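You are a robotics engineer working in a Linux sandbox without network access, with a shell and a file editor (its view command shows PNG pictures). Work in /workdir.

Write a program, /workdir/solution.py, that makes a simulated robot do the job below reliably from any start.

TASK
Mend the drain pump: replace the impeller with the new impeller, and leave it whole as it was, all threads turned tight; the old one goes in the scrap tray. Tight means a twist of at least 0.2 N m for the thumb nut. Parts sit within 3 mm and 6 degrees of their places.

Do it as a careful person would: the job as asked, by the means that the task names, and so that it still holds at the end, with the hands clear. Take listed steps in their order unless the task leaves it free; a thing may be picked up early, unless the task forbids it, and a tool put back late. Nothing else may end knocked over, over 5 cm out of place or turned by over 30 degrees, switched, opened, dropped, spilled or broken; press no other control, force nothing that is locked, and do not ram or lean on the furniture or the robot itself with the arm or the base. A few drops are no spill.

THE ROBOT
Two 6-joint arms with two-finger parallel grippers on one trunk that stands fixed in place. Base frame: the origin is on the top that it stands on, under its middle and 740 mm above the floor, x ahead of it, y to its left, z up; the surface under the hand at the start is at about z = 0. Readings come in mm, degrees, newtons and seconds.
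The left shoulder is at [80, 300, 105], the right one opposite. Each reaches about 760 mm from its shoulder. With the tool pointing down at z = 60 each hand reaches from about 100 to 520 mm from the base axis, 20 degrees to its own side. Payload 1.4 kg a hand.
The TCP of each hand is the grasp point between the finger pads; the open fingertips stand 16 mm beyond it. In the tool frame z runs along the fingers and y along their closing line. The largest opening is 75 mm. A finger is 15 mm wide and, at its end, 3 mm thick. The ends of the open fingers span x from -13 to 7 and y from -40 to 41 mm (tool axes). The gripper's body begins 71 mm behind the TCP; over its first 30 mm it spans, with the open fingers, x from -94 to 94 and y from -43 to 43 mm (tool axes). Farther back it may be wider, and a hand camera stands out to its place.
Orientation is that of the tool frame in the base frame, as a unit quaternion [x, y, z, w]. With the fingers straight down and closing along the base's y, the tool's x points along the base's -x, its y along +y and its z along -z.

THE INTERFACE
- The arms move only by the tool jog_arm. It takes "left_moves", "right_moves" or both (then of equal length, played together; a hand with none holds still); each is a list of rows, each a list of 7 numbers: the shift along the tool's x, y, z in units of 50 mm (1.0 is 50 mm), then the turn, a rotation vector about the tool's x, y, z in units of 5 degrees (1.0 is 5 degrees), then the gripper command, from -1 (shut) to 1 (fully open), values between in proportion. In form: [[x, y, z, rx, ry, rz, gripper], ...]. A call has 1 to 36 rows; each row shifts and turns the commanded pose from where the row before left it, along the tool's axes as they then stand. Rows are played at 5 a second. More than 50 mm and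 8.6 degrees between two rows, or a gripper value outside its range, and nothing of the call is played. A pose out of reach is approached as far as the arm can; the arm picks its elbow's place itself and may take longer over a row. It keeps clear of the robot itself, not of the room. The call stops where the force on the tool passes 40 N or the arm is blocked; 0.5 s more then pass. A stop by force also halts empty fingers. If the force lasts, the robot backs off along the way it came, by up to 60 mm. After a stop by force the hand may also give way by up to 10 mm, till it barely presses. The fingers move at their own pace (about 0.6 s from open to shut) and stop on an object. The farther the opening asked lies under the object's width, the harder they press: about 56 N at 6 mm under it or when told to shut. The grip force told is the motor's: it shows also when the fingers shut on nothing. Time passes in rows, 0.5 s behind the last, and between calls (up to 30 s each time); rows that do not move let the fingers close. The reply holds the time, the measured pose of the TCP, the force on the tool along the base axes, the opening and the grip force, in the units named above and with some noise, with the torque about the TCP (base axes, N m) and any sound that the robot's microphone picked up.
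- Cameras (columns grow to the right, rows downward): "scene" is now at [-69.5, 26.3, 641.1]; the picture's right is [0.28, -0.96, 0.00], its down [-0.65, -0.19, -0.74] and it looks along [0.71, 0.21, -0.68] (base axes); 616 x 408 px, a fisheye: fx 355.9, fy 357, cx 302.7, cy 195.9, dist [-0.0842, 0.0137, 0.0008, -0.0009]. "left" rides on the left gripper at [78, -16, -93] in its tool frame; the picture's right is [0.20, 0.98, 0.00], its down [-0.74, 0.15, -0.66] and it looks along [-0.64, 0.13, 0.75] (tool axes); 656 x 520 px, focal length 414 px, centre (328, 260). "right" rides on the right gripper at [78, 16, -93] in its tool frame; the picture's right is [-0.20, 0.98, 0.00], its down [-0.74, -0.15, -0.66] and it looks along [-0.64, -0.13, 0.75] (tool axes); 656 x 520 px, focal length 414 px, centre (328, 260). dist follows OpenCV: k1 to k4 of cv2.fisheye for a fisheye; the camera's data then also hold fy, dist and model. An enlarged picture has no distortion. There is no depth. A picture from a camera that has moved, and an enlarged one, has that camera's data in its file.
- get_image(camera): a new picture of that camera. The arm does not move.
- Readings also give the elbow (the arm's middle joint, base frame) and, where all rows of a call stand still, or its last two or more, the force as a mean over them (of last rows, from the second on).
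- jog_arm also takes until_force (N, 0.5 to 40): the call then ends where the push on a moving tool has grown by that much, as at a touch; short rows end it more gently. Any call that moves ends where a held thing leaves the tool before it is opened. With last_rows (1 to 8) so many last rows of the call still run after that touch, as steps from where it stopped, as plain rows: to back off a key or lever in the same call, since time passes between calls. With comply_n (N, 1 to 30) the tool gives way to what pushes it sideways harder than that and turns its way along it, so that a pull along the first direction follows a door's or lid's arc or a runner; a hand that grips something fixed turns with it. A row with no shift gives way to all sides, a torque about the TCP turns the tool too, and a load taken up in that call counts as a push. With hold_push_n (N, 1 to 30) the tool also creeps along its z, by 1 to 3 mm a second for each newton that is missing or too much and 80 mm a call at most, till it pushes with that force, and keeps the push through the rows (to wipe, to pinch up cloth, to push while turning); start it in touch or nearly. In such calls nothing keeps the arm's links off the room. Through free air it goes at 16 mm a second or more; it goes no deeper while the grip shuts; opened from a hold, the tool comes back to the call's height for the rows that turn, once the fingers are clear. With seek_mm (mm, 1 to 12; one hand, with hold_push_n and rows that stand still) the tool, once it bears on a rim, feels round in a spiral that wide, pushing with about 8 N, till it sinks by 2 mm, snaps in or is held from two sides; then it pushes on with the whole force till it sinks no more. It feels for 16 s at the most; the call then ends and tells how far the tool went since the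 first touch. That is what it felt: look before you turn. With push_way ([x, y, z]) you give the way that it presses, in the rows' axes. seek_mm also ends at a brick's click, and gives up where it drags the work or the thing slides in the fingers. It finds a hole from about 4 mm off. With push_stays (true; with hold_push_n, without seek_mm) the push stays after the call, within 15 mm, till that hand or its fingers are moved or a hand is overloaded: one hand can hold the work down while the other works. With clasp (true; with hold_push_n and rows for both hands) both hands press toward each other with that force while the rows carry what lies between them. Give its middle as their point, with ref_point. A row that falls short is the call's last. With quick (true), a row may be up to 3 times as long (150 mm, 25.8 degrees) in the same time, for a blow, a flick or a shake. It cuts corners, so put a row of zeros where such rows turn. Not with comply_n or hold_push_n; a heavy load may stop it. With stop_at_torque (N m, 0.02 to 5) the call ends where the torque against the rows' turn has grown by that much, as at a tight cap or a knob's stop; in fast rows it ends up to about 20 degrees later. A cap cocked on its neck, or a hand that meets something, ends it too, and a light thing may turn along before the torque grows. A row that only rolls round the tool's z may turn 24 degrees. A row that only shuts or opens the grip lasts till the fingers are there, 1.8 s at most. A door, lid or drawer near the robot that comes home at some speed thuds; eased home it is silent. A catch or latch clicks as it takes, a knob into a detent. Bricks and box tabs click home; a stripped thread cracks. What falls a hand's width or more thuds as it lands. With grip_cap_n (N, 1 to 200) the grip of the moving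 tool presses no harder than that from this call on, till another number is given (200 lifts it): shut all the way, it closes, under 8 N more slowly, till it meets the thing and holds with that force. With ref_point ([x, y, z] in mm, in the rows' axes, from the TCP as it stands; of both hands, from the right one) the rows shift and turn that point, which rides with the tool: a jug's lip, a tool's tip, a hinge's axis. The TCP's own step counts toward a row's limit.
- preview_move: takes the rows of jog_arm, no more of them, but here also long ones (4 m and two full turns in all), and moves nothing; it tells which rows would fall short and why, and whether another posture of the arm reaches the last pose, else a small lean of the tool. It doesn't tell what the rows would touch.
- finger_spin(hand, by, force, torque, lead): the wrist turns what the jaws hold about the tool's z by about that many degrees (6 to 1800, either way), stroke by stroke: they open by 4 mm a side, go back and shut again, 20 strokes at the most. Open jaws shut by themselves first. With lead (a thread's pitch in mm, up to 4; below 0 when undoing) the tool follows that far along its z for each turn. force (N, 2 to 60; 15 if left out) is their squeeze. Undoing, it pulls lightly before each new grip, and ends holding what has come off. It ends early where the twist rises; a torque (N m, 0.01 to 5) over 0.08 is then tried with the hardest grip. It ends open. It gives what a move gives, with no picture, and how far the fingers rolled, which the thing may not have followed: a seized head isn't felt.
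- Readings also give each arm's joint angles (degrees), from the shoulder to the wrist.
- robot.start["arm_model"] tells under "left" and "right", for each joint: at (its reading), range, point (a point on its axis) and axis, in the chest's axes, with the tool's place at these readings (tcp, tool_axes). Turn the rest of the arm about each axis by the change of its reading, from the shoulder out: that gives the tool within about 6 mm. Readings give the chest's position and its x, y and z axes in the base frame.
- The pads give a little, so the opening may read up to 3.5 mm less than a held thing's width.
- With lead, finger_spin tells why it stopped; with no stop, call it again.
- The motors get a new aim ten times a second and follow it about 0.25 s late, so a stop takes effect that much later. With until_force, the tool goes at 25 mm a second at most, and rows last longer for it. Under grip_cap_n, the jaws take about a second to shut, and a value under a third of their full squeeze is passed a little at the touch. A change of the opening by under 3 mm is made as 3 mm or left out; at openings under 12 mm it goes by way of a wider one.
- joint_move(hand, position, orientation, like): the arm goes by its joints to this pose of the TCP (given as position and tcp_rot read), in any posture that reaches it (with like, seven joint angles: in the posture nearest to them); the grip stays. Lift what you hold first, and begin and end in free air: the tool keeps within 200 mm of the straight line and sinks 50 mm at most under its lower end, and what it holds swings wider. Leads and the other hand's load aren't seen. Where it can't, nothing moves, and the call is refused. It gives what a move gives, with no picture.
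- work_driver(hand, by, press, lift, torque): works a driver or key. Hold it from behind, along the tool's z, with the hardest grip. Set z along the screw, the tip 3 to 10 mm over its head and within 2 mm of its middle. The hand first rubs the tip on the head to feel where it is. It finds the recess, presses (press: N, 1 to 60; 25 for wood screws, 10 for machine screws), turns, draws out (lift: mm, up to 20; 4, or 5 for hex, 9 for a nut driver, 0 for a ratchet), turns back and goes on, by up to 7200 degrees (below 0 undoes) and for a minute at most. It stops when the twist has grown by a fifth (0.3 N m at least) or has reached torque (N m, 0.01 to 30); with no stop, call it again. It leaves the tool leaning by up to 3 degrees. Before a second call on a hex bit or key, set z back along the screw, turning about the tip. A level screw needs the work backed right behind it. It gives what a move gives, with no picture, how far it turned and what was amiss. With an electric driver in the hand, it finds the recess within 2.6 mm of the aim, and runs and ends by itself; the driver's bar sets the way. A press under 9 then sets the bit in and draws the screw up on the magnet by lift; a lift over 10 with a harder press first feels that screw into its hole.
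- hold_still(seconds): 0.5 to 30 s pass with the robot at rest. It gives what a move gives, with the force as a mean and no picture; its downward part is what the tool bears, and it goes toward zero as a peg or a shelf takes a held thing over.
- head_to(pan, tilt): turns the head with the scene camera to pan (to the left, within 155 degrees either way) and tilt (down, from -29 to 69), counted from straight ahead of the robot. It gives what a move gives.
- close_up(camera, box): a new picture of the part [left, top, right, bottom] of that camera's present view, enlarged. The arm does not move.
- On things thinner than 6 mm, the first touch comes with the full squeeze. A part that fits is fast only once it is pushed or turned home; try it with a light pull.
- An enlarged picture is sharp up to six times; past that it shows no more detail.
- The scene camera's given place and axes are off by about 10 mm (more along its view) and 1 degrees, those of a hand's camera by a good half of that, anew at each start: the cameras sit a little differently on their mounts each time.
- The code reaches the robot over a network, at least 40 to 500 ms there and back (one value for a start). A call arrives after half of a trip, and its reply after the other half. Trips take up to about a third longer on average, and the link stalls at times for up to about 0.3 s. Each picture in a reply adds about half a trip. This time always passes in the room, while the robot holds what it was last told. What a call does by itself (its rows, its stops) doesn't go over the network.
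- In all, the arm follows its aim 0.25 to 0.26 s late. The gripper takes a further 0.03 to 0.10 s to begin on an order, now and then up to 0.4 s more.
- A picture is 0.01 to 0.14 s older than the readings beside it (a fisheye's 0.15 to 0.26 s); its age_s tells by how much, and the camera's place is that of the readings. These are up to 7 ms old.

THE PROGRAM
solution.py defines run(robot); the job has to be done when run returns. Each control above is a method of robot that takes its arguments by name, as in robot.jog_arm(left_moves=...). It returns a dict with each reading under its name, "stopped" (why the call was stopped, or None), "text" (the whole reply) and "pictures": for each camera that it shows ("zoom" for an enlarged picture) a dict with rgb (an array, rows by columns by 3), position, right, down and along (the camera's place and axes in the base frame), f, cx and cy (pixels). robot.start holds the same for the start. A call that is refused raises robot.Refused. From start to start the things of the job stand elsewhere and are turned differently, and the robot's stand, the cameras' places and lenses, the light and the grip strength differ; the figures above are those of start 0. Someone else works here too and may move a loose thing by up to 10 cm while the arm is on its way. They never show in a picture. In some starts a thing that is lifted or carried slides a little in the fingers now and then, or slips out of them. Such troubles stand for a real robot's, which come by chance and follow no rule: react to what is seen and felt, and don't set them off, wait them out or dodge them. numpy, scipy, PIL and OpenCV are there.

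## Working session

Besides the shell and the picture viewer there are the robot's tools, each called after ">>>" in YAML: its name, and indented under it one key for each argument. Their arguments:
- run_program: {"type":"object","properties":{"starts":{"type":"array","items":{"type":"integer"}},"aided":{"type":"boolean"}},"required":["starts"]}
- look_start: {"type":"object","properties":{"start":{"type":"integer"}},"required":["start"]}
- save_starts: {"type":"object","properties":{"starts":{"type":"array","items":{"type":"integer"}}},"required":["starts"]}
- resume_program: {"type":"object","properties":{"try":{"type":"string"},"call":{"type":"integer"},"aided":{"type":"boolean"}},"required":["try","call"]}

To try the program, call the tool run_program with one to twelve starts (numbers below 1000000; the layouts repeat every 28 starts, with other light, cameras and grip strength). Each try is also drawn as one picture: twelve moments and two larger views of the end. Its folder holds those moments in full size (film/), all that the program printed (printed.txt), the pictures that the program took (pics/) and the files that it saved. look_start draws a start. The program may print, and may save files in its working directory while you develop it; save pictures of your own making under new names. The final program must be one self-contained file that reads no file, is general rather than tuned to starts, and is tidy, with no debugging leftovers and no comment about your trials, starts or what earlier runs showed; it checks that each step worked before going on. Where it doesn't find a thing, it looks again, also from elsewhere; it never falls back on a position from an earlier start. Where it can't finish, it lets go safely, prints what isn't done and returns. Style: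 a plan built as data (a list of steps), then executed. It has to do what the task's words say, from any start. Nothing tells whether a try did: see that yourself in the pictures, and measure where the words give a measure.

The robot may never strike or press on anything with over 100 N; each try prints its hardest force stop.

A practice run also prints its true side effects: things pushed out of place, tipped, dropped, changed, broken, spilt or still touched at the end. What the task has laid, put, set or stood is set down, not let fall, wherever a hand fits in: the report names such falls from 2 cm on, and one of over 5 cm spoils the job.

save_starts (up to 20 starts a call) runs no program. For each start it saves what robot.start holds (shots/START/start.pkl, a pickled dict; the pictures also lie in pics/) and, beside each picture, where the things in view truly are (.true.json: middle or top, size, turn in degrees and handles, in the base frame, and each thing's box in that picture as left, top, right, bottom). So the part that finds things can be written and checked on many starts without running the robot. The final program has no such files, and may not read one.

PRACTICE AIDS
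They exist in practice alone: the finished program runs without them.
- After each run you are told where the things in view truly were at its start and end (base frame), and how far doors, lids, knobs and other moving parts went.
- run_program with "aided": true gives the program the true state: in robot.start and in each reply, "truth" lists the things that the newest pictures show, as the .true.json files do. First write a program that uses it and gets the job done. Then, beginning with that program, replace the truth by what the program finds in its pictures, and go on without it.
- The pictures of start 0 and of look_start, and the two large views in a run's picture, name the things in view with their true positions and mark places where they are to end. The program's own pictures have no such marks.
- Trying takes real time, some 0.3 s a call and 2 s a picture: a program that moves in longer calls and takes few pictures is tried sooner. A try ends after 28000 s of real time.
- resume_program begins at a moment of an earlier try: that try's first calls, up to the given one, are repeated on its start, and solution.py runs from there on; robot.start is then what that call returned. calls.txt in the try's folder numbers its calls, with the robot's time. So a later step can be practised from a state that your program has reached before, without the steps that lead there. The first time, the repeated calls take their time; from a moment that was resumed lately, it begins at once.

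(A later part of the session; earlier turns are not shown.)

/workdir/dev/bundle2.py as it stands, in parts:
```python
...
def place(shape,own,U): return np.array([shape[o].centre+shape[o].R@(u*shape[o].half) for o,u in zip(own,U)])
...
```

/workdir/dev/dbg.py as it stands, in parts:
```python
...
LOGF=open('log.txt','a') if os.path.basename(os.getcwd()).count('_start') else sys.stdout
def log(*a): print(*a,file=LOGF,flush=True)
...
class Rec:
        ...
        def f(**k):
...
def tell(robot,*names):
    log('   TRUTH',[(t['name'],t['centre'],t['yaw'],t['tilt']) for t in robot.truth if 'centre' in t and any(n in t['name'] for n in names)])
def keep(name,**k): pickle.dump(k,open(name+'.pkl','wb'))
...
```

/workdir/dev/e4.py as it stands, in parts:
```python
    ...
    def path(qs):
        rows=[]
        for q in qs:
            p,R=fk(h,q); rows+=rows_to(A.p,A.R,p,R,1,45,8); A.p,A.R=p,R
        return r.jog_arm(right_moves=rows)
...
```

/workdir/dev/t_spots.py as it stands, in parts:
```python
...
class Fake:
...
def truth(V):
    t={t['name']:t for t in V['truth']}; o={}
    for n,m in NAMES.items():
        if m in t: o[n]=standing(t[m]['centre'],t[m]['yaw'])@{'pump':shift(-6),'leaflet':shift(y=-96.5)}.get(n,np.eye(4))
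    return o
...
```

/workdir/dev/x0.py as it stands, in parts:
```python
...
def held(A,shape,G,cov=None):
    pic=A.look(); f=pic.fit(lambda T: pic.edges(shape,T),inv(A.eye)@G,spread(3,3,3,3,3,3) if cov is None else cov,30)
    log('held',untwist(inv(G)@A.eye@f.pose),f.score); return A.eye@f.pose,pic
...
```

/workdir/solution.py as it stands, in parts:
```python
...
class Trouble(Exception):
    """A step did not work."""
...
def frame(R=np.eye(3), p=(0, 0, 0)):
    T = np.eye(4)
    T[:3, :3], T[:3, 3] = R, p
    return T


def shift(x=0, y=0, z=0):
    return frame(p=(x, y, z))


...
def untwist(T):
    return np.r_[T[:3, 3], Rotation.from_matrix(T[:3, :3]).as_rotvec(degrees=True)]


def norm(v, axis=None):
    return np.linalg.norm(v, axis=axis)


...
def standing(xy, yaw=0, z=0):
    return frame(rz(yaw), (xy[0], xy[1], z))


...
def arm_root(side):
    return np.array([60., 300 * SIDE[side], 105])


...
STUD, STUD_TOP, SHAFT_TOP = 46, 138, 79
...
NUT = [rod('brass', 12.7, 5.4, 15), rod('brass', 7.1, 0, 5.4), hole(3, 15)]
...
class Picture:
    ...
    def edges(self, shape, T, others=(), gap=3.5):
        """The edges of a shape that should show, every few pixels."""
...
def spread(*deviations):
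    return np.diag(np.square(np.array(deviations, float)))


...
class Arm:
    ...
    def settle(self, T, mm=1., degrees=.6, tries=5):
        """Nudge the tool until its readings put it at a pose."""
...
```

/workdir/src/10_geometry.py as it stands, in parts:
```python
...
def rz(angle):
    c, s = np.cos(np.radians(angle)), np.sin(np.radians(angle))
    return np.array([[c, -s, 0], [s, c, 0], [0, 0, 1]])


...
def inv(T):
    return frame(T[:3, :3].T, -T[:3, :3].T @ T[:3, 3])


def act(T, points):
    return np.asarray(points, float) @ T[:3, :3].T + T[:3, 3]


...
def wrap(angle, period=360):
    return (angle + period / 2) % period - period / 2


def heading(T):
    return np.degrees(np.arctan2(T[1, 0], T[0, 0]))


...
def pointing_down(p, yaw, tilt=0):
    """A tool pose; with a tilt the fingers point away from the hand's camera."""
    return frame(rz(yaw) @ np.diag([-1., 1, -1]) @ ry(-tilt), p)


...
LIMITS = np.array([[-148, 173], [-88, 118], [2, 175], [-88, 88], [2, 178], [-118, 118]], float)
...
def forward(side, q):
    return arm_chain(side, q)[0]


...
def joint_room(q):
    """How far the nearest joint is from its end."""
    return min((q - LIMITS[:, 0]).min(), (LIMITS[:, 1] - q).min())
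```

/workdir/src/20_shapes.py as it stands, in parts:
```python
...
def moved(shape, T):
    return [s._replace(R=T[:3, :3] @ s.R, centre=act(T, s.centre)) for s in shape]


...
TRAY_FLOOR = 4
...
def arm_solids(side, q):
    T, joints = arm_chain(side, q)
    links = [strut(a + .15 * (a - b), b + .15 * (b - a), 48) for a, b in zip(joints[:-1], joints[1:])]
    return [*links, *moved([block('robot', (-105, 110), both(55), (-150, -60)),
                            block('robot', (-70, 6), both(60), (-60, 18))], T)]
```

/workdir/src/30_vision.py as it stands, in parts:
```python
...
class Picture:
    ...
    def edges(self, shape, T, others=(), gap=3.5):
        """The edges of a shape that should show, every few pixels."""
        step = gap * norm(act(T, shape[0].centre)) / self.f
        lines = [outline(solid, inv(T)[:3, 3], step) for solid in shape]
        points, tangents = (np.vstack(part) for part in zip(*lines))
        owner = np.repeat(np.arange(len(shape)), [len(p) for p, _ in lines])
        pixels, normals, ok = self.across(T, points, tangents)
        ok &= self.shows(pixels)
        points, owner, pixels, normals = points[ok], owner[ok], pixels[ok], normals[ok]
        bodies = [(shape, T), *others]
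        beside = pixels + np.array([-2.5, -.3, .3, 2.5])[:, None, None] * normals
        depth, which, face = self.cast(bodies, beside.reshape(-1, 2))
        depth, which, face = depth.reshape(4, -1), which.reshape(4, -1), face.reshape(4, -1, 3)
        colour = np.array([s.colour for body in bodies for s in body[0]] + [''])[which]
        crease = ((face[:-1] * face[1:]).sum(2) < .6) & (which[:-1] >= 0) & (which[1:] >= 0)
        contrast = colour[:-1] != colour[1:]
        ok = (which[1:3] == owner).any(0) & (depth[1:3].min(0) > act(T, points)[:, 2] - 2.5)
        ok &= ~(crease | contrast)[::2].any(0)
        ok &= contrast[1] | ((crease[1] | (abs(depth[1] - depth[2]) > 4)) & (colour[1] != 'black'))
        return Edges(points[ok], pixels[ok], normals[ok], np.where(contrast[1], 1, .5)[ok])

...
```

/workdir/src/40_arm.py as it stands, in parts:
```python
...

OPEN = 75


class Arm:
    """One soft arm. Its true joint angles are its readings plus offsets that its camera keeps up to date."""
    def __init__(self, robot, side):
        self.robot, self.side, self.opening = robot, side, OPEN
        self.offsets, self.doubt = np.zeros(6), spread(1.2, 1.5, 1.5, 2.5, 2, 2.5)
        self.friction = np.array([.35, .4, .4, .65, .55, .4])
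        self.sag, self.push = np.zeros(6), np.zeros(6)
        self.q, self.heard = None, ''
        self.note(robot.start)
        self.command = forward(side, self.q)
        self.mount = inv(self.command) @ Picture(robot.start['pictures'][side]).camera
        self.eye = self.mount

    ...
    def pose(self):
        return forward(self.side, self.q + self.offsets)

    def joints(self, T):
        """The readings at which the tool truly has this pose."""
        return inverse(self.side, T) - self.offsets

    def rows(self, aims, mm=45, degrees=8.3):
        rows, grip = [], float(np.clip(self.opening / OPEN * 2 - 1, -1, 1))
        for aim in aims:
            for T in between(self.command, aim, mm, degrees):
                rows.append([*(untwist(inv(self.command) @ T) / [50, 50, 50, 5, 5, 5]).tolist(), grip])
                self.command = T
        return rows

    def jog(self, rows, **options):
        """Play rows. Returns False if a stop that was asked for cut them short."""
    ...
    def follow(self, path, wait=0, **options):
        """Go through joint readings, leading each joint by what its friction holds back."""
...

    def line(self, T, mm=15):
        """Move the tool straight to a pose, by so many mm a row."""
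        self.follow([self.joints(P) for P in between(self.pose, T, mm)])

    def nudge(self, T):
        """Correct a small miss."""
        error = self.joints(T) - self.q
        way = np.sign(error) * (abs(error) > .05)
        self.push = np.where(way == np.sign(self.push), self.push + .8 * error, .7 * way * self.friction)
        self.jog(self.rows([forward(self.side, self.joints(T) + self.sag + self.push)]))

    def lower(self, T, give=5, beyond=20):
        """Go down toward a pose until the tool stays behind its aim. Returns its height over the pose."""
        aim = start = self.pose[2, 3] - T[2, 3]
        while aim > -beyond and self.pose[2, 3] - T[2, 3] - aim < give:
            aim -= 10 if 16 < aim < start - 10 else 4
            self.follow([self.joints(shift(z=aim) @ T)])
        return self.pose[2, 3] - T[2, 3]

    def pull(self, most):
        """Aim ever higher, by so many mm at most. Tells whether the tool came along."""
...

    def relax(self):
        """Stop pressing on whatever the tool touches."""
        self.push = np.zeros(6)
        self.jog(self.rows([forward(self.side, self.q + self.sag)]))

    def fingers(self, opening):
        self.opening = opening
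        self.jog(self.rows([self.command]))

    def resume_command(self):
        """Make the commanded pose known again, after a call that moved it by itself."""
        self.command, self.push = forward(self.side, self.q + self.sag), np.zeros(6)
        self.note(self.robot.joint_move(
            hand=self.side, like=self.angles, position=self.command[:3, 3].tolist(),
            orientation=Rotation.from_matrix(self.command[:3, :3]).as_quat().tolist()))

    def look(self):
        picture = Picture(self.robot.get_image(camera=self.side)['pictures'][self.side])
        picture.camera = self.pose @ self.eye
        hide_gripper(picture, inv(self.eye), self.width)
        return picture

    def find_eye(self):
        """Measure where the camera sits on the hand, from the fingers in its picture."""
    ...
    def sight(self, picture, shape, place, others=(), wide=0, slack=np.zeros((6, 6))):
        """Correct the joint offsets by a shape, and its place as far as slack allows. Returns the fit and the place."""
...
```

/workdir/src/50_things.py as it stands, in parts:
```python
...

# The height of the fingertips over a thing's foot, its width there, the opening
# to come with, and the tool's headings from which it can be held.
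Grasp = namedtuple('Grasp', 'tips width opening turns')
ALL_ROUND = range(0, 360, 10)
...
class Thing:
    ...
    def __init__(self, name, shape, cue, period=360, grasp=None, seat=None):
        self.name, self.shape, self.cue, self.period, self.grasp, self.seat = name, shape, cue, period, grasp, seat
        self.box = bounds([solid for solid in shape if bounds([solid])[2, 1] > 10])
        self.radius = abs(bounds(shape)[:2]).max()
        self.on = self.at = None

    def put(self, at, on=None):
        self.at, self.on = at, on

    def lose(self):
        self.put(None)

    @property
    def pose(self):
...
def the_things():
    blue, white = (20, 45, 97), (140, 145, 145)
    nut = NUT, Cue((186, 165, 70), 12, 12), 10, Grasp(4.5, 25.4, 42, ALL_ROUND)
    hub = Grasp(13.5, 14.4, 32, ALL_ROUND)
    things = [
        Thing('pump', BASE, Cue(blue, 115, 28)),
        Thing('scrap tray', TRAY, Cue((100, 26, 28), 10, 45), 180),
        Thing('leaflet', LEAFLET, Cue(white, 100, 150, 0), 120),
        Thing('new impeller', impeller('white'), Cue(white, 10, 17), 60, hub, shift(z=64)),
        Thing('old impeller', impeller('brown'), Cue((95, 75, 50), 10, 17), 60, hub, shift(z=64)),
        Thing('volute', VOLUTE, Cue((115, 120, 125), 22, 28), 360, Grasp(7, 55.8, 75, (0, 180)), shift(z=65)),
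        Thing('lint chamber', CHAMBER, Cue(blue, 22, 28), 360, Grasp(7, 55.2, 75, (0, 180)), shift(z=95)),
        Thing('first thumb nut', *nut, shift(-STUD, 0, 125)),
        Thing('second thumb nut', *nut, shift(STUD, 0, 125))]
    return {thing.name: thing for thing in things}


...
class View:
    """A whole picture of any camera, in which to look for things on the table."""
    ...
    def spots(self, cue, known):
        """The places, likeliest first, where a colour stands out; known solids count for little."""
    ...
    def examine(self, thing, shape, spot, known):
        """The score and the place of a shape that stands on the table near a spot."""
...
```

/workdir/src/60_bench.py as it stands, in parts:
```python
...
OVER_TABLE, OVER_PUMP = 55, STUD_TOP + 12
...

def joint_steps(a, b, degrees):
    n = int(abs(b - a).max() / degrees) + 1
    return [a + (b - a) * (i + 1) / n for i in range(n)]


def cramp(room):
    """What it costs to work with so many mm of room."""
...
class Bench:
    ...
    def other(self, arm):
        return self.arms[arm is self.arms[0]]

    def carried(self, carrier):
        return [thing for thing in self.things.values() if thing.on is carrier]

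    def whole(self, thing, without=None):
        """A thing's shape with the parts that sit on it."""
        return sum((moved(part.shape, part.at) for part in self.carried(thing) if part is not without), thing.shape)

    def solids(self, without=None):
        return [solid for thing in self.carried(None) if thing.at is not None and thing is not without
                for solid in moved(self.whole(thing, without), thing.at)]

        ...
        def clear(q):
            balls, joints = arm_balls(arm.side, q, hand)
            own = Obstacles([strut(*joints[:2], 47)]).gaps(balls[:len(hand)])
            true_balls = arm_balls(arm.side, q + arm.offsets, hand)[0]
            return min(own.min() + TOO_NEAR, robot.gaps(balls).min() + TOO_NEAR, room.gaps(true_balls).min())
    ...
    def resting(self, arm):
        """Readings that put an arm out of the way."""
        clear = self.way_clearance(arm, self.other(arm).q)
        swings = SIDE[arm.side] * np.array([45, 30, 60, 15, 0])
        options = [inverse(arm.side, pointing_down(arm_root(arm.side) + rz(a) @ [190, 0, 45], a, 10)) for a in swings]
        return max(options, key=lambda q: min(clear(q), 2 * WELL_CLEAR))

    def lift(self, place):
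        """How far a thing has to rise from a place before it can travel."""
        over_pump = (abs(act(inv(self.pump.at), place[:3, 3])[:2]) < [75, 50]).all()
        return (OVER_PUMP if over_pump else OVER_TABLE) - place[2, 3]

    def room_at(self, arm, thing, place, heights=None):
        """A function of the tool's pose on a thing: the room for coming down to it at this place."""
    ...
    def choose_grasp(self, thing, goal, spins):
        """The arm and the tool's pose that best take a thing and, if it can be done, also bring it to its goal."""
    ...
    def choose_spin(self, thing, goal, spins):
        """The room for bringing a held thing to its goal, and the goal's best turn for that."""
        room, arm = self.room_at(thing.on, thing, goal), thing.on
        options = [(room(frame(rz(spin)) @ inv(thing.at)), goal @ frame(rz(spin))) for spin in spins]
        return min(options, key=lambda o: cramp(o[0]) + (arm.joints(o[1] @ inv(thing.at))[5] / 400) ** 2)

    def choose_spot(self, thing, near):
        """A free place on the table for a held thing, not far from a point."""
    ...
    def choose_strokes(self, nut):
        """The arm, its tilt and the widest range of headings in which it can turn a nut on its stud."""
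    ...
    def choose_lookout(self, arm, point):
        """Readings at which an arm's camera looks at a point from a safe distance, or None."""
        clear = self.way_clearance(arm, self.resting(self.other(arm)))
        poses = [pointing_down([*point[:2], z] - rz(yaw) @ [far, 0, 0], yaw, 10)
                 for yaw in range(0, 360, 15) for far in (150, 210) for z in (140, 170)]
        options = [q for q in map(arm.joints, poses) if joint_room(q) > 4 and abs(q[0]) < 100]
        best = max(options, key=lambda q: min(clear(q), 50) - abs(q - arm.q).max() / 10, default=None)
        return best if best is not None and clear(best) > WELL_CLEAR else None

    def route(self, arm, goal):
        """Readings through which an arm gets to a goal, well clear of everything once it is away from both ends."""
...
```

```bash
cd /workdir; python - <<'E'
p='src/30_vision.py'; s=open(p).read()
s=s.replace("""& (colour[1] != 'black'))""","""& ~np.isin(colour[1], ('black', 'red')))""")
open(p,'w').write(s)
E
cat > /tmp/tt.py <<'E'
import sys; sys.path.insert(0,'/workdir/dev'); from t_spots import *
for s in range(18):
    V=pickle.load(open(f'dev/survey/{s}.pkl','rb'))['views'][0]; r=Fake(V); v=View(r,'scene'); tr=truth(V)
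    known=sum((arm_solids(k,q) for k,q in V['q'].items()),[])+moved(WHOLE,tr['pump']); n='scrap tray'; th=TH[n]
    sp=v.spots(th.cue,known); r.zoom=V['zooms'][n]; sc,P=v.examine(th,th.shape,sp[0],known); e=P[:2,3]-tr[n][:2,3]
    print(s,f' s{sc:.2f} e{e[0]:.0f},{e[1]:.0f},{wrap(heading(P)-heading(tr[n]),180):.0f}',end=' |')
E
OMP_NUM_THREADS=1 python /tmp/tt.py
```

```text
0  s0.81 e3,1,-0 |1  s0.84 e5,4,1 |2  s0.79 e0,3,0 |3  s0.91 e6,-10,0 |4  s0.88 e20,-25,2 |5  s0.83 e6,4,0 |6  s0.83 e1,-7,0 |7  s0.84 e10,-15,-1 |8  s0.92 e-16,3,0 |9  s0.78 e1,-3,0 |10  s0.83 e-30,-9,-0 |11  s0.84 e11,-3,-0 |12  s0.82 e-14,-7,0 |13  s0.79 e11,15,1 |14  s0.84 e9,-4,0 |15  s0.89 e5,-4,-1 |16  s0.03 e51,-2,-68 |17  s0.84 e11,1,0 |
```

```bash
cd /workdir; python - <<'E'
def sub(p,a,b):
    s=open(p).read(); assert s.count(a)==1,(p,a,s.count(a)); open(p,'w').write(s.replace(a,b))
p='src/40_arm.py'
sub(p,"OPEN = 75\n","OPEN = 75\nJOINT_STIFFNESS = np.radians([80, 80, 80, 10, 10, 10])  # N m a degree\n")
sub(p,'''    def line(self, T, mm=15):''','''    def swing(self, q):
        self.follow(joint_steps(self.q, q, 5))

    def line(self, T, mm=15):''')
sub(p,'''    def relax(self):''','''    def press(self, T, force):
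        """Bear straight down with so many newtons on something that holds the tool at this pose."""
        q = self.joints(T)
        levers = [(forward(self.side, q + .01 * e) - forward(self.side, q))[2, 3] / np.radians(10) for e in np.eye(6)]
        self.jog(self.rows([forward(self.side, q + self.sag - force * np.array(levers) / JOINT_STIFFNESS)], 6, 2))

    def relax(self):''')
p='src/10_geometry.py'
open(p,'a').write('''def joint_steps(a, b, degrees):
    n = int(abs(b - a).max() / degrees) + 1
    return [a + (b - a) * (i + 1) / n for i in range(n)]


''')
s=open(p).read().replace("(LIMITS[:, 1] - q).min())\n\ndef","(LIMITS[:, 1] - q).min())\n\n\ndef"); open(p,'w').write(s)
p='src/60_bench.py'
sub(p,'''def joint_steps(a, b, degrees):
    n = int(abs(b - a).max() / degrees) + 1
    return [a + (b - a) * (i + 1) / n for i in range(n)]


''','')
sub(p,'''    def lift(self, place):
        """How far a thing has to rise from a place before it can travel."""
        over_pump = (abs(act(inv(self.pump.at), place[:3, 3])[:2]) < [75, 50]).all()
        return (OVER_PUMP if over_pump else OVER_TABLE) - place[2, 3]
''','''    def over_pump(self, place):
        return (abs(act(inv(self.pump.at), place[:3, 3])[:2]) < [75, 50]).all()

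    def lift(self, place):
        """How far a thing has to rise from a place before it can travel."""
        return (OVER_PUMP if self.over_pump(place) else OVER_TABLE) - place[2, 3]
''')
sub(p,'''        poses = [pointing_down([*point[:2], z] - rz(yaw) @ [far, 0, 0], yaw, 10)
                 for yaw in range(0, 360, 15) for far in (150, 210) for z in (140, 170)]''','''        poses = [pointing_down([*point[:2], z] - rz(yaw) @ [far, 0, 0], yaw, tilt)
                 for yaw in range(0, 360, 15) for far, tilt in ((150, 10), (210, 10), (210, 25)) for z in (140, 170)]''')
p='src/50_things.py'
sub(p,'''# The height of the fingertips over a thing's foot, its width there, the opening
# to come with, and the tool's headings from which it can be held.
Grasp = namedtuple('Grasp', 'tips width opening turns')''','''# The height of the fingertips over a thing's foot, its width there, the opening to come with,
# the tool's headings from which it can be held, and how far the arm may strain to pull it off.
Grasp = namedtuple('Grasp', 'tips width opening turns pull')''')
sub(p,"Grasp(4.5, 25.4, 42, ALL_ROUND)","Grasp(4.5, 25.4, 42, ALL_ROUND, 14)")
sub(p,"Grasp(13.5, 14.4, 32, ALL_ROUND)","Grasp(13.5, 14.4, 32, ALL_ROUND, 60)")
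sub(p,"    hub = Grasp","    body = Grasp(7, 55.5, OPEN, (0, 180), 40)\n    hub = Grasp")
sub(p,"360, Grasp(7, 55.8, 75, (0, 180)), shift","360, body, shift")
sub(p,"360, Grasp(7, 55.2, 75, (0, 180)), shift","360, body, shift")
sub(p,'''        self.on = self.at = None

''','''        self.on = self.at = self.last_seen = None
        self.not_at = []

''')
sub(p,'''    def lose(self):
        self.put(None)
''','''    def lose(self):
        self.last_seen = self.pose
        self.put(None)
''')
E
tail -c 200 src/10_geometry.py | cat -A | tail -8; for f in src/*.py; do echo $f; tail -n 3 $f | cat -A | cut -c1-50; done; grep -h "fit " runs/01[5-8]_start0/log.txt | awk '{print $3,$5,$7}' | sort | awk '{a[$1]=a[$1]" "$2"/"$3} END{for(k in a) print k,a[k]}' | cut -c1-900
```

```text
return min((q - LIMITS[:, 0]).min(), (LIMITS[:, 1] - q).min())$
$
$
def joint_steps(a, b, degrees):$
    n = int(abs(b - a).max() / degrees) + 1$
    return [a + (b - a) * (i + 1) / n for i in range(n)]$
$
$
src/10_geometry.py
    return [a + (b - a) * (i + 1) / n for i in ran
$
$
src/20_shapes.py
                            block('robot', (-70, 6
$
$
src/30_vision.py
    return np.diag(np.square(np.array(deviations, 
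$
$
src/40_arm.py
        return fit, place$
$
$
src/50_things.py
        return fit.score * (fit.count > 40), place
$
$
src/60_bench.py
        raise Trouble(f'the {arm.side} arm has no 
$
$
gauge  0.65/160 0.69/162 0.69/163 0.74/160 0.75/161 0.76/160 0.76/160 0.76/88 0.78/521 0.79/520 0.79/523 0.80/522 0.80/523 0.80/523 0.81/479 0.81/88 0.82/479 0.82/481 0.82/482 0.82/88 0.82/88 0.82/88 0.82/88 0.83/478 0.83/479 0.83/480 0.83/480 0.83/481 0.83/482 0.84/478 0.84/88 0.85/479 0.85/88 0.86/479 0.87/88 0.89/88
run  0.65/137 0.66/138 0.67/138 0.69/138 0.70/141 0.72/137 0.72/140 0.72/142 0.73/141 0.73/141 0.73/141 0.78/135 0.79/136 0.81/136
<lambda>  0.46/157 0.65/158 0.91/175
held  0.73/89 0.75/160 0.77/526 0.83/480
sight  0.71/317 0.72/219 0.72/299 0.72/317 0.74/318 0.74/725 0.75/222 0.75/293 0.75/297 0.75/315 0.75/317 0.76/487 0.77/297 0.77/317 0.78/210 0.78/287 0.78/294 0.78/296 0.78/578 0.79/134 0.79/288 0.79/304 0.79/306 0.79/310 0.79/310 0.79/484 0.79/696 0.80/304 0.80/305 0.80/479 0.80/701 0.81/300 0.81/305 0.81/311 0.81/533 0.81/661 0.81/704 0.82/191 0.82/194 0.82/287 0.82/308 0.82/458 0.82/465 0.82/577 0.82/616 0.83/186 0.83/252 0.83/409 0.83/413 0.83/476 0.83/494 0.83/603 0.84/411 0.84/426 0.84/433 0.84/581 0.85/407 0.85/412 0.86/404 0.86/413 0.86/517 0.87/189 0.88/156 0.88/182 0.89/449 0.90/486 0.90/572 0.91/122 0.91/175 0.91/223 0.97/417 0.98/101
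```

```bash
cd /workdir; cat > src/70_scout.py <<'E'
# --------------------------------------------------------- moving and seeing

HEAD_VIEWS = (0, 60), (55, 55), (-55, 55), (0, 38), (125, 64), (-125, 64)
SEEN, FOUND, SURELY_FOUND = .5, .6, .75


class Scout(Bench):
    """Moves the arms over the bench, and keeps track of the things on it."""

    def swing(self, arm, goal):
        for q in self.route(arm, goal):
            arm.swing(q)

    def rest(self, arm):
        goal = self.resting(arm)
        if abs(goal - arm.q).max() > 5:
            self.swing(arm, goal)

    def travel(self, arm, aim):
        """Bring a tool to the pose that aim() gives, with a last look before it gets over the pump."""
        self.rest(self.other(arm))
        *vias, goal = self.route(arm, arm.joints(aim()))
        for q in vias:
            arm.swing(q)
        far = norm((aim() - arm.pose)[:3, 3])
        if far > 90 and self.over_pump(aim()):
            arm.swing(goal + (arm.q - goal) * 60 / far)
            self.gauge(arm, 50)
        arm.swing(arm.joints(aim()))

    def head_views(self):
        for pan, tilt in HEAD_VIEWS:
            self.robot.head_to(pan=pan, tilt=tilt)
            view = View(self.robot, 'scene')
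            view.camera = shift(*self.head_error) @ view.camera
            yield view

    def hand_views(self, points):
        for point in points:
            for arm in sorted(self.arms, key=lambda arm: norm(arm_root(arm.side) - point)):
                q = self.choose_lookout(arm, point)
                if q is not None:
                    self.rest(self.other(arm))
                    self.swing(arm, q)
                    yield View(self.robot, arm.side, arm.pose @ arm.eye)

    def all_views(self, near):
        if near is not None:
            yield from self.hand_views([near[:3, 3]])
        for arm in self.arms:
            self.rest(arm)
        yield from self.head_views()
        yield from self.hand_views([act(self.pump.at, (x, y, 0)) for x, y in ((0, 100), (0, -100), (130, 0), (-130, 0))])
        yield from self.hand_views([np.array([x, y, 0]) for x, y in product((150, 350), (-400, -200, 200, 400))])

    def search(self, things, views):
        """Look for those of the things whose place isn't known, in one view after another."""
        while any(thing.at is None for thing in things) and (view := next(views, None)):
            robot = [solid for arm in self.arms if arm.side != view.name for solid in arm_solids(arm.side, arm.q)]
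            for thing in things:
                if thing.at is None:
                    self.search_view(thing, view, self.solids() + robot)

    def search_view(self, thing, view, known):
        best = FOUND
        for spot in view.spots(thing.cue, known)[:4]:
            score, place = view.examine(thing, self.whole(thing), spot, known)
            refuted = view.name == 'scene' and any(norm((place - T)[:3, 3]) < 15 for T in thing.not_at)
            if score > best and not refuted:
                best = score
                thing.put(place)
            if best > SURELY_FOUND:
                break

    def find(self, thing):
        """Make sure that a thing's place is known."""
        if thing.at is None and thing.last_seen is not None and self.over_pump(thing.last_seen):
            self.search_seat(thing)
        self.search([thing], self.all_views(thing.last_seen))
        if thing.at is None:
            raise Trouble(f'the {thing.name} is nowhere to be seen')

    def search_seat(self, part):
        """See whether a part that got away over the pump sits on it."""
        for view in self.hand_views([self.pump.at[:3, 3]]):
            part.put(shift(z=3) @ part.seat, self.pump)
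            if self.check_seat(self.arms[view.name == 'right'], part, 50) is not None:
                return
            part.put(None)

    def others(self, picture, *shown):
        return [(thing.shape, inv(picture.camera) @ thing.pose)
                for thing in self.things.values() if thing.at is not None and thing not in shown]

    def see(self, arm, thing, wide=0, slack=0, without=None, picture=None):
        """Sight a thing that stands on the table, with its parts; it may be so many mm from its place."""
        picture = picture or arm.look()
        parts = [part for part in self.carried(thing) if part is not without]
        fit, thing.at = arm.sight(picture, self.whole(thing, without), thing.at, self.others(picture, thing, *parts),
                                  wide, spread(slack, slack, 0, 0, 0, slack / 3))
        return fit.score > SEEN

    def measure(self, picture, thing, cov, wide=0):
        """The score and the pose of a thing in the frame of what carries it."""
        others = self.others(picture, thing)
        fit = picture.fit(lambda T: picture.edges(thing.shape, T, others), inv(picture.camera) @ thing.pose, cov, wide)
        return fit.score, inv(thing.on.pose) @ picture.camera @ fit.pose

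    def check_grip(self, thing, picture):
        """Measure how a held thing sits in the fingers, where it may have slid."""
        spin = .01 if thing.shape is NUT else 1
        score, grip = self.measure(picture, thing, spread(1, 1, 1, .7, .7, spin))
        slid_score, slid = self.measure(picture, thing, spread(4, 4, 4, 6, 6, 3 * spin), 40)
        if max(score, slid_score) < SEEN or not thing.on.holds(thing):
            raise Trouble(f'the {thing.name} is not in the fingers as it should be')
        thing.at = slid if slid_score > score + .08 else grip

    def gauge(self, arm, wide=0):
        """Sight the pump, and measure what the arm holds in the same picture. Tells whether the pump was seen."""
        picture = arm.look()
        seen = self.see(arm, self.pump, wide, picture=picture)
        for thing in self.carried(arm):
            self.check_grip(thing, picture)
        return seen

    def check_seat(self, arm, part, wide=0):
        """Measure how high a part sits over its seat; None if it isn't there."""
        picture = arm.look()
        if not self.see(arm, self.pump, wide, without=part, picture=picture):
            raise Trouble('the pump is not seen')
        spin = .01 if part.shape is NUT else 3
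        score, at = self.measure(picture, part, spread(.3, .3, 2, .3, .3, spin))
        if score > SEEN:
            part.at = standing(part.seat[:2, 3], heading(at) * (part.period == 60), at[2, 3])
            return at[2, 3] - part.seat[2, 3]


E
cat > src/75_skills.py <<'E'
# ------------------------------------------------------------------ the work

SEATED, LOOSE_NUT, TIGHT = 1.8, 5.2, .38


class Mechanic(Scout):
    """The steps of the job. Each goes on from whatever state it finds, and raises Trouble if it didn't work."""

    def look_round(self, *things):
        self.search(things, self.head_views())
        if self.pump.at is None:
            for arm in self.arms:
                self.rest(arm)
            raise Trouble('the pump is nowhere to be seen')

    def get_bearings(self):
        """Measure each hand's camera and, by the pump, the errors of each arm and of the head."""
        for arm in self.arms:
            self.rest(arm)
        for arm in sorted(self.arms, key=lambda arm: norm(arm_root(arm.side) - self.pump.at[:3, 3])):
            if arm.eye is arm.mount:
                arm.find_eye()
            lookout, before = self.choose_lookout(arm, self.pump.at[:3, 3]), self.pump.at
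            if lookout is not None:
                self.rest(self.other(arm))
                self.swing(arm, lookout)
                if arm.eye is arm.mount and not arm.find_eye():
                    raise Trouble(f'the {arm.side} camera does not show its fingers well')
                if not self.see(arm, self.pump, 110, 5 if self.head_error.any() else 25):
                    raise Trouble('the pump is not where it seemed to be')
            error = (self.pump.at - before)[:3, 3]
            self.head_error += error
            for thing in self.carried(None):
                if thing.at is not None and thing is not self.pump:
                    thing.put(shift(*error) @ thing.at)

    def sight_again(self, arm, thing, wide=0, slack=0):
        """Sight a thing on the table or a part on the pump; if it's gone, forget its place."""
        if thing.on is self.pump:
            there = self.check_seat(arm, thing, wide) is not None
        else:
            there = self.see(arm, thing, wide, slack)
        if not there:
            thing.not_at.append(thing.pose)
            thing.lose()
            raise Trouble(f'the {thing.name} is not where it was')

    def come_down(self, arm, thing, tool):
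        """Bring open fingers round a thing, sighting it on the way."""
        arm.opening = thing.grasp.opening
        self.travel(arm, lambda: shift(z=self.lift(thing.pose)) @ thing.pose @ tool)
        self.sight_again(arm, thing, 60, 12)
        if self.room_at(arm, thing, thing.pose)(tool) < 0:
            raise Trouble(f'the {thing.name} has to be taken another way')
        above = thing.box[2, 1] - thing.grasp.tips + 6
        if self.lift(thing.pose) > above + 12:
            arm.line(shift(z=above) @ thing.pose @ tool)
            self.sight_again(arm, thing, 25, 1)
        arm.line(thing.pose @ tool, 8)
        self.sight_again(arm, thing, 0, 1)
        arm.settle(thing.pose @ tool, 1.3)

    def take(self, thing, goal=None, spins=()):
        """Get hold of a thing, if possible so that it can be brought to a goal."""
        self.find(thing)
        if thing.on not in self.arms:
            arm, tool = self.choose_grasp(thing, thing.pose if goal is None else goal, spins)
            self.come_down(arm, thing, tool)
            arm.grip(thing)
            if not arm.pull(thing.grasp.pull):
                raise Trouble(f'the {thing.name} does not come off')
            self.lift_off(arm, thing)

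    def lift_off(self, arm, thing):
        """Lift a thing that has come free in the fingers."""
        place, tool = thing.pose, arm.gripped_at
        thing.put(inv(tool) @ place, arm)
        arm.line(shift(z=self.lift(place)) @ tool, 8)
        self.check_grip(thing, arm.look())

    def carry(self, thing, place):
        """Bring a held thing over a place."""
        self.travel(thing.on, lambda: shift(z=self.lift(place)) @ place @ inv(thing.at))

    def let_go(self, thing, place, on=None):
        arm = thing.on
        arm.relax()
        arm.fingers(thing.grasp.opening)
        thing.put(inv(on.pose) @ place if on else place, on)
        arm.line(shift(z=self.lift(place)) @ arm.pose, 12)

    def set_down(self, thing, place):
        """Stand a held thing on a place under it."""
        arm = thing.on
        if abs(arm.lower(place @ inv(thing.at))) > 12:
            raise Trouble(f'the {thing.name} does not come down as it should')
        self.let_go(thing, standing(thing.pose[:2, 3], heading(thing.pose), place[2, 3]))
        self.sight_again(arm, thing, 30, 3)

    def park(self, thing, near):
        place = self.choose_spot(thing, near[:3, 3])
        self.carry(thing, place)
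        self.check_grip(thing, thing.on.look())
        self.set_down(thing, place)

    def fetch(self, thing, goal, spins):
        """Bring a thing over a goal, by way of the table if no one grasp will do. Returns the goal as it is turned."""
        for _ in range(3):
            self.take(thing, goal, spins)
            room, place = self.choose_spin(thing, goal, spins)
            if room > TOO_NEAR:
                self.carry(thing, place)
                return place
            self.park(thing, goal)
        raise Trouble(f'no hand can bring the {thing.name} to its place')

    def set_aside(self, part):
        self.find(part)
        if part.on:
            self.take(part)
            self.park(part, self.pump.at)

    def scrap(self, part, tray):
        self.find(tray)
        self.find(part)
        if part.on or (abs(act(inv(tray.at), part.at[:3, 3])[:2]) > tray.box[:2, 1]).any():
            self.fetch(part, tray.at @ shift(z=TRAY_FLOOR), ALL_ROUND)
            self.sight_again(part.on, tray, 60, 12)
            self.check_grip(part, part.on.look())
            self.set_down(part, standing(tray.at[:2, 3], heading(part.pose), TRAY_FLOOR))

    def line_up(self, part, place):
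        """Bring a held part to just over a place on the pump."""
        arm = part.on
        for height in 14, 7, 3:
            if height == 3 or part.pose[2, 3] > place[2, 3] + height + 2:
                arm.line(shift(z=height) @ place @ inv(part.at), 8)
                self.gauge(arm)
        for _ in range(4):
            miss = untwist(inv(place) @ part.pose)
            if norm(miss[:2]) < .7 and (abs(miss[5]) < .7 or part.period < 360):
                break
            arm.nudge(shift(z=2.5) @ place @ inv(part.at))
            self.gauge(arm)

    def slip_on(self, part, seat, entry, rest):
        """Lower a held part over the studs or the shaft, which it meets at one height over its seat, down to another."""
        arm = part.on
        if not self.gauge(arm, 40):
            raise Trouble('the pump is not seen')
        for aside in (0, 0), (0, 0), (1.3, 0), (-1.3, 0), (0, 1.3), (0, -1.3):
            place = seat @ shift(*aside)
            if part.pose[2, 3] > seat[2, 3] + entry - 5:
                self.line_up(part, shift(z=entry) @ place)
            arm.lower(shift(z=rest) @ place @ inv(part.at), beyond=8)
            self.gauge(arm)
            if part.pose[2, 3] < seat[2, 3] + rest + 3.5:
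                return
        raise Trouble(f'the {part.name} does not go on')

    def press_home(self, part, seat):
        arm = part.on
        arm.heard, tool = '', arm.pose
        for force in range(10, 47, 6):
            arm.press(tool, force)
            if 'snap' in arm.heard:
                return
        arm.relax()

    def fit(self, part):
        """Put a part on the pump; a nut is left loose on its stud."""
        self.find(part)
        if part.on is not self.pump:
            seat = self.fetch(part, self.pump.at @ part.seat, range(0, 360, part.period))
            arm, on_shaft, rest = part.on, part.period == 60, LOOSE_NUT * (part.shape is NUT)
            self.slip_on(part, seat, (SHAFT_TOP if on_shaft else STUD_TOP + 2) - seat[2, 3], rest)
            if on_shaft:
                self.press_home(part, seat)
            self.let_go(part, shift(z=rest) @ seat, self.pump)
            self.sight_again(arm, part)

    def turn(self, arm, nut, tilt, to, rise=0, step=22, **options):
        """Turn the tool round a nut's stud, to a heading. Returns False if a torque stopped it."""
        at = heading(inv(nut.pose) @ arm.pose @ frame(rz(180)))
        yaws = np.linspace(to[0] + wrap(at - to[0]), to[1], int(abs(to[0] + wrap(at - to[0]) - to[1]) / step) + 2)[1:]
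        path = [arm.joints(shift(z=rise) @ nut.pose @ nut.tool(yaw, tilt)) for yaw in yaws]
        return arm.follow(path, quick=step > 8, **options)

    def unscrew(self, nut):
        self.find(nut)
        if nut.on is not self.pump:
            return
        arm, tilt, first, last = self.choose_strokes(nut)
        middle = (first + last) / 2
        self.come_down(arm, nut, nut.tool(first, tilt))
        for _ in range(int(10 * 360 / (last - first))):
            arm.opening = nut.grasp.width - 10
            self.turn(arm, nut, tilt, (middle, last), 1, wait=3)
            arm.gripped_at = arm.pose
            if nut.at[2, 3] - nut.seat[2, 3] > 3.3 and arm.holds(nut) and arm.pull(9):
                nut.at = shift(z=LOOSE_NUT) @ nut.seat
                return self.lift_off(arm, nut)
            arm.opening = nut.grasp.opening
            self.turn(arm, nut, tilt, (middle, first), wait=3)
            self.sight_again(arm, nut)
        raise Trouble(f'the {nut.name} does not come off')

    def run_down(self, nut):
        self.fit(nut)
        arm, tilt, first, last = self.choose_strokes(nut)
        middle = (first + last) / 2
        self.come_down(arm, nut, nut.tool(last, tilt))
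        for _ in range(int(10 * 360 / (last - first))):
            arm.grip(nut)
            snug = not self.turn(arm, nut, tilt, (middle, first), -2, stop_at_torque=.35)
            arm.opening = nut.grasp.opening
            self.turn(arm, nut, tilt, (middle, last), wait=3)
            self.sight_again(arm, nut)
            if snug and nut.at[2, 3] - nut.seat[2, 3] < SEATED:
                return self.withdraw(arm)
        raise Trouble(f'the {nut.name} does not run down its stud')

    def tighten(self, nut):
        arm, tilt, first, last = self.choose_strokes(nut)
        middle = (first + last) / 2
        self.come_down(arm, nut, nut.tool(last, tilt))

        def twists():
            for yaw in np.arange(last - 7.5, first, -7.5):
                self.turn(arm, nut, tilt, (middle, yaw), step=8)
                yield arm.moment[2]
        idle = list(twists())
        for _ in range(4):
            arm.opening = nut.grasp.opening
            self.turn(arm, nut, tilt, (middle, last), wait=3)
            self.sight_again(arm, nut)
            arm.grip(nut)
            felt = []
            for free, loaded in zip(idle, twists()):
                felt.append(loaded - free)
                if len(felt) > 2 and np.mean(felt[-3:]) > TIGHT:
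                    return self.withdraw(arm)
        raise Trouble(f'the {nut.name} does not get tight')

    def withdraw(self, arm):
        """Let go of anything that isn't carried, and rise clear of the work."""
        load = self.carried(arm)
        if not load and arm.opening < arm.width - 2:
            arm.relax()
            arm.fingers(min(arm.width + 17, OPEN))
        lowest = load[0].pose if load else arm.pose @ shift(z=22)
        rise = self.lift(lowest) if self.pump.at is not None else 0
        if rise > 3:
            arm.line(shift(z=rise) @ arm.pose, 10)

    def recover(self):
        """After trouble: note what was dropped, and get the hands clear."""
        for arm in self.arms:
            for thing in self.carried(arm):
                if not arm.holds(thing):
                    thing.lose()
            self.withdraw(arm)

    def clear_hands(self):
        for arm in self.arms:
            for thing in self.carried(arm):
                self.park(thing, thing.pose)
        for arm in self.arms:
            self.rest(arm)


E
cat > src/80_plan.py <<'E'
# ------------------------------------------------------------------ the plan

PLAN = [
    (Mechanic.look_round, 'pump', 'scrap tray', 'leaflet', 'new impeller'),
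    (Mechanic.get_bearings,),
    (Mechanic.find, 'scrap tray'),
    (Mechanic.find, 'new impeller'),
    (Mechanic.unscrew, 'first thumb nut'),
    (Mechanic.set_aside, 'first thumb nut'),
    (Mechanic.unscrew, 'second thumb nut'),
    (Mechanic.set_aside, 'second thumb nut'),
    (Mechanic.set_aside, 'lint chamber'),
    (Mechanic.set_aside, 'volute'),
    (Mechanic.scrap, 'old impeller', 'scrap tray'),
    (Mechanic.fit, 'new impeller'),
    (Mechanic.fit, 'volute'),
    (Mechanic.fit, 'lint chamber'),
    (Mechanic.run_down, 'first thumb nut'),
    (Mechanic.run_down, 'second thumb nut'),
    (Mechanic.tighten, 'second thumb nut'),
    (Mechanic.tighten, 'first thumb nut'),
    (Mechanic.clear_hands,)]
TRIES = 5


def in_words(step):
    action, *names = step
    return f"{action.__name__.replace('_', ' ')} {', '.join(names)}".strip()


def attempt(mechanic, step):
    """Do a step, with fresh tries after trouble. Tells whether it worked."""
    action, *names = step
    for tries in range(TRIES):
        try:
            if tries:
                mechanic.recover()
            action(mechanic, *(mechanic.things[name] for name in names))
            return True
        except (Trouble, mechanic.robot.Refused) as trouble:
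            print(f'{in_words(step)}: {trouble}')
    return False


def run(robot):
    mechanic = Mechanic(robot)
    for done, step in enumerate(PLAN):
        if not attempt(mechanic, step):
            attempt(mechanic, (Mechanic.recover,))
            attempt(mechanic, PLAN[-1])
            print('Not done:', '; '.join(map(in_words, PLAN[done:-1])))
            return
    print('The pump has its new impeller and is closed tight; the old one is in the scrap tray.')
E
python - <<'E'
def sub(p,a,b):
    s=open(p).read(); assert s.count(a)==1,(p,a,s.count(a)); open(p,'w').write(s.replace(a,b))
p='/workdir/src/40_arm.py'
sub(p,'''    def lower(self, T''','''    def settle(self, T, mm):
        for _ in range(2):
            if norm((self.pose - T)[:3, 3]) > mm:
                self.nudge(T)

    def lower(self, T''')
sub(p,'''    def resume_command(self):''','''    def grip(self, thing):
        self.fingers(max(thing.grasp.width - 10, 0))
        self.gripped_at = self.pose
        if not self.holds(thing):
            raise Trouble(f'the fingers did not get hold of the {thing.name}')

    def holds(self, thing):
        return -5 < self.width - thing.grasp.width < 4

    def resume_command(self):''')
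sub(p,"self.q, self.heard = None, ''","self.q, self.gripped_at, self.heard = None, None, ''")
E
cat > dev/full.py <<'E'

# development harness
_attempt,_run=attempt,run
def state(m): return dict(arms=[{a:b for a,b in x.__dict__.items() if a!='robot'} for x in m.arms],things={n:dict(at=t.at,on=None if t.on is None else getattr(t.on,'side',None) or t.on.name,last_seen=t.last_seen,not_at=t.not_at) for n,t in m.things.items()},head_error=m.head_error,table_end=m.table_end,n=Rec.n)
def restore(robot,path):
    d=pickle.load(open(path,'rb')); m=Mechanic.__new__(Mechanic); m.robot=robot; m.things=the_things(); m.pump=m.things['pump']; m.head_error=d['head_error']; m.table_end=d['table_end']; m.arms=[]
    for a in d['arms']: x=Arm.__new__(Arm); x.__dict__.update(a); x.robot=robot; m.arms.append(x)
    for n,t in d['things'].items():
        m.things[n].__dict__.update(t); m.things[n].on={None:None,'left':m.arms[0],'right':m.arms[1],**m.things}[t['on']]
    Rec.n=d['n']; return m
_print=print
def print(*a,**k):
    _print(*a,**k)
    if not k: _print('!!',*a,file=LOGF,flush=True)
def attempt(m,step):
    i=PLAN.index(step) if step in PLAN else 99; keep(f'step{i}',**state(m)); log(f'==== STEP {i} {in_words(step)} at call {Rec.n} t{m.robot.last["t"]} wall {time.time()-T0:.0f}')
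    ok=_attempt(m,step)
    log('   BELIEF',[(n[:9],t.pose[:3,3].round(1).tolist(),round(heading(t.pose))) for n,t in m.things.items() if t.at is not None]); log('   offsets',[a.offsets for a in m.arms])
    if m.robot.truth: tell(m.robot,'')
    return ok
def traced(cls,*names):
    for name in names:
        def wrapit(f,name):
            def g(s,*a,**k):
                log('  >',name,*[getattr(x,'name',None) or getattr(x,'side','') for x in a]); r=f(s,*a,**k)
                if name in('gauge','check_grip') :
                    for t in s.things.values():
                        if t.on in s.arms and t.seat is not None and name=='gauge': log('    miss',untwist(inv(s.pump.at@t.seat)@t.pose))
                elif isinstance(r,(float,bool,tuple)): log('  <',name,[getattr(x,'side',x) if not isinstance(x,np.ndarray) else (x[:3,3].round(0),round(heading(x))) for x in r] if isinstance(r,tuple) else r)
                return r
            g.__name__=name; return g
        setattr(cls,name,wrapit(getattr(cls,name),name))
traced(Mechanic,'come_down','lift_off','carry','let_go','set_down','line_up','slip_on','press_home','withdraw','recover','gauge','check_seat','choose_grasp','choose_spin','choose_strokes','search_view')
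T0=time.time()
RESUME=None; UNTIL=99
def run(robot):
    r=Rec(robot)
    if RESUME is None and UNTIL==99: return _run(r)
    m=restore(r,RESUME) if RESUME else Mechanic(r); k=int(RESUME.split('step')[-1][:-4]) if RESUME else 0
    for step in PLAN[k:UNTIL]:
        if not attempt(m,step): print('GAVE UP'); return
    keep(f'step{UNTIL}',**state(m)); log('END at call',Rec.n)
E
cat > mk.sh <<'E'
#!/bin/bash
# mk.sh [python line] : src + logging harness (+ a line such as 'UNTIL=6' or 'RESUME="/workdir/runs/../step4.pkl"')
cd /workdir; cat src/*.py dev/dbg.py dev/full.py > solution.py; for l in "$@"; do echo "$l" >> solution.py; done
python -c "import ast;ast.parse(open('solution.py').read())"
E
./mk.sh UNTIL=6; python -m pyflakes solution.py 2>&1 | head
```

```text
python3.13: No module named pyflakes
```

>>> run_program:
  starts: [0]
  aided: true

```text
start 0: the program ran to its end; ended at 97 s after 29 calls; force stops 0; side effects: none; picture: runs/025_start0/film.png
truly, at the start (base frame, mm): pump volute middle [250.0, 44.0, 80.0], turned -90.0 degrees; lint chamber middle [250.0, 57.0, 112.0], turned -90.0 degrees; new impeller middle [130.0, -131.0, 12.0], turned -48.0 degrees; thumb nut middle [250.0, 96.0, 132.0], turned -90.0 degrees; thumb nut middle [250.0, 4.0, 132.0], turned -90.0 degrees; scrap top [269.0, -249.0, 4.0], turned -51.0 degrees; scrap tray middle [269.0, -249.0, 11.0], turned -51.0 degrees; pump leaflet middle [521.0, 12.0, 133.0], turned -94.0 degrees
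truly, at the end (base frame, mm): seal ring middle [250.0, 50.0, 62.0], turned -90.0 degrees; pump volute middle [250.0, 44.0, 80.0], turned -90.0 degrees; lint chamber middle [250.0, 57.0, 112.0], turned -90.0 degrees; new impeller middle [130.0, -131.0, 12.0], turned -48.0 degrees; thumb nut middle [250.0, 96.0, 132.0], turned -90.0 degrees; thumb nut middle [250.0, 4.0, 132.0], turned -90.0 degrees; scrap top [269.0, -249.0, 4.0], turned -51.0 degrees; pump leaflet middle [521.0, 12.0, 133.0], turned -94.0 degrees; scrap tray middle [269.0, -249.0, 11.0], turned -51.0 degrees
unscrew first thumb nut: the first thumb nut has to be taken another way
unscrew first thumb nut: the first thumb nut has to be taken another way
unscrew first thumb nut: the first thumb nut has to be taken another way
unscrew first thumb nut: the first thumb nut has to be taken another way
unscrew first thumb nut: the first thumb nut has to be taken another way
GAVE UP
```

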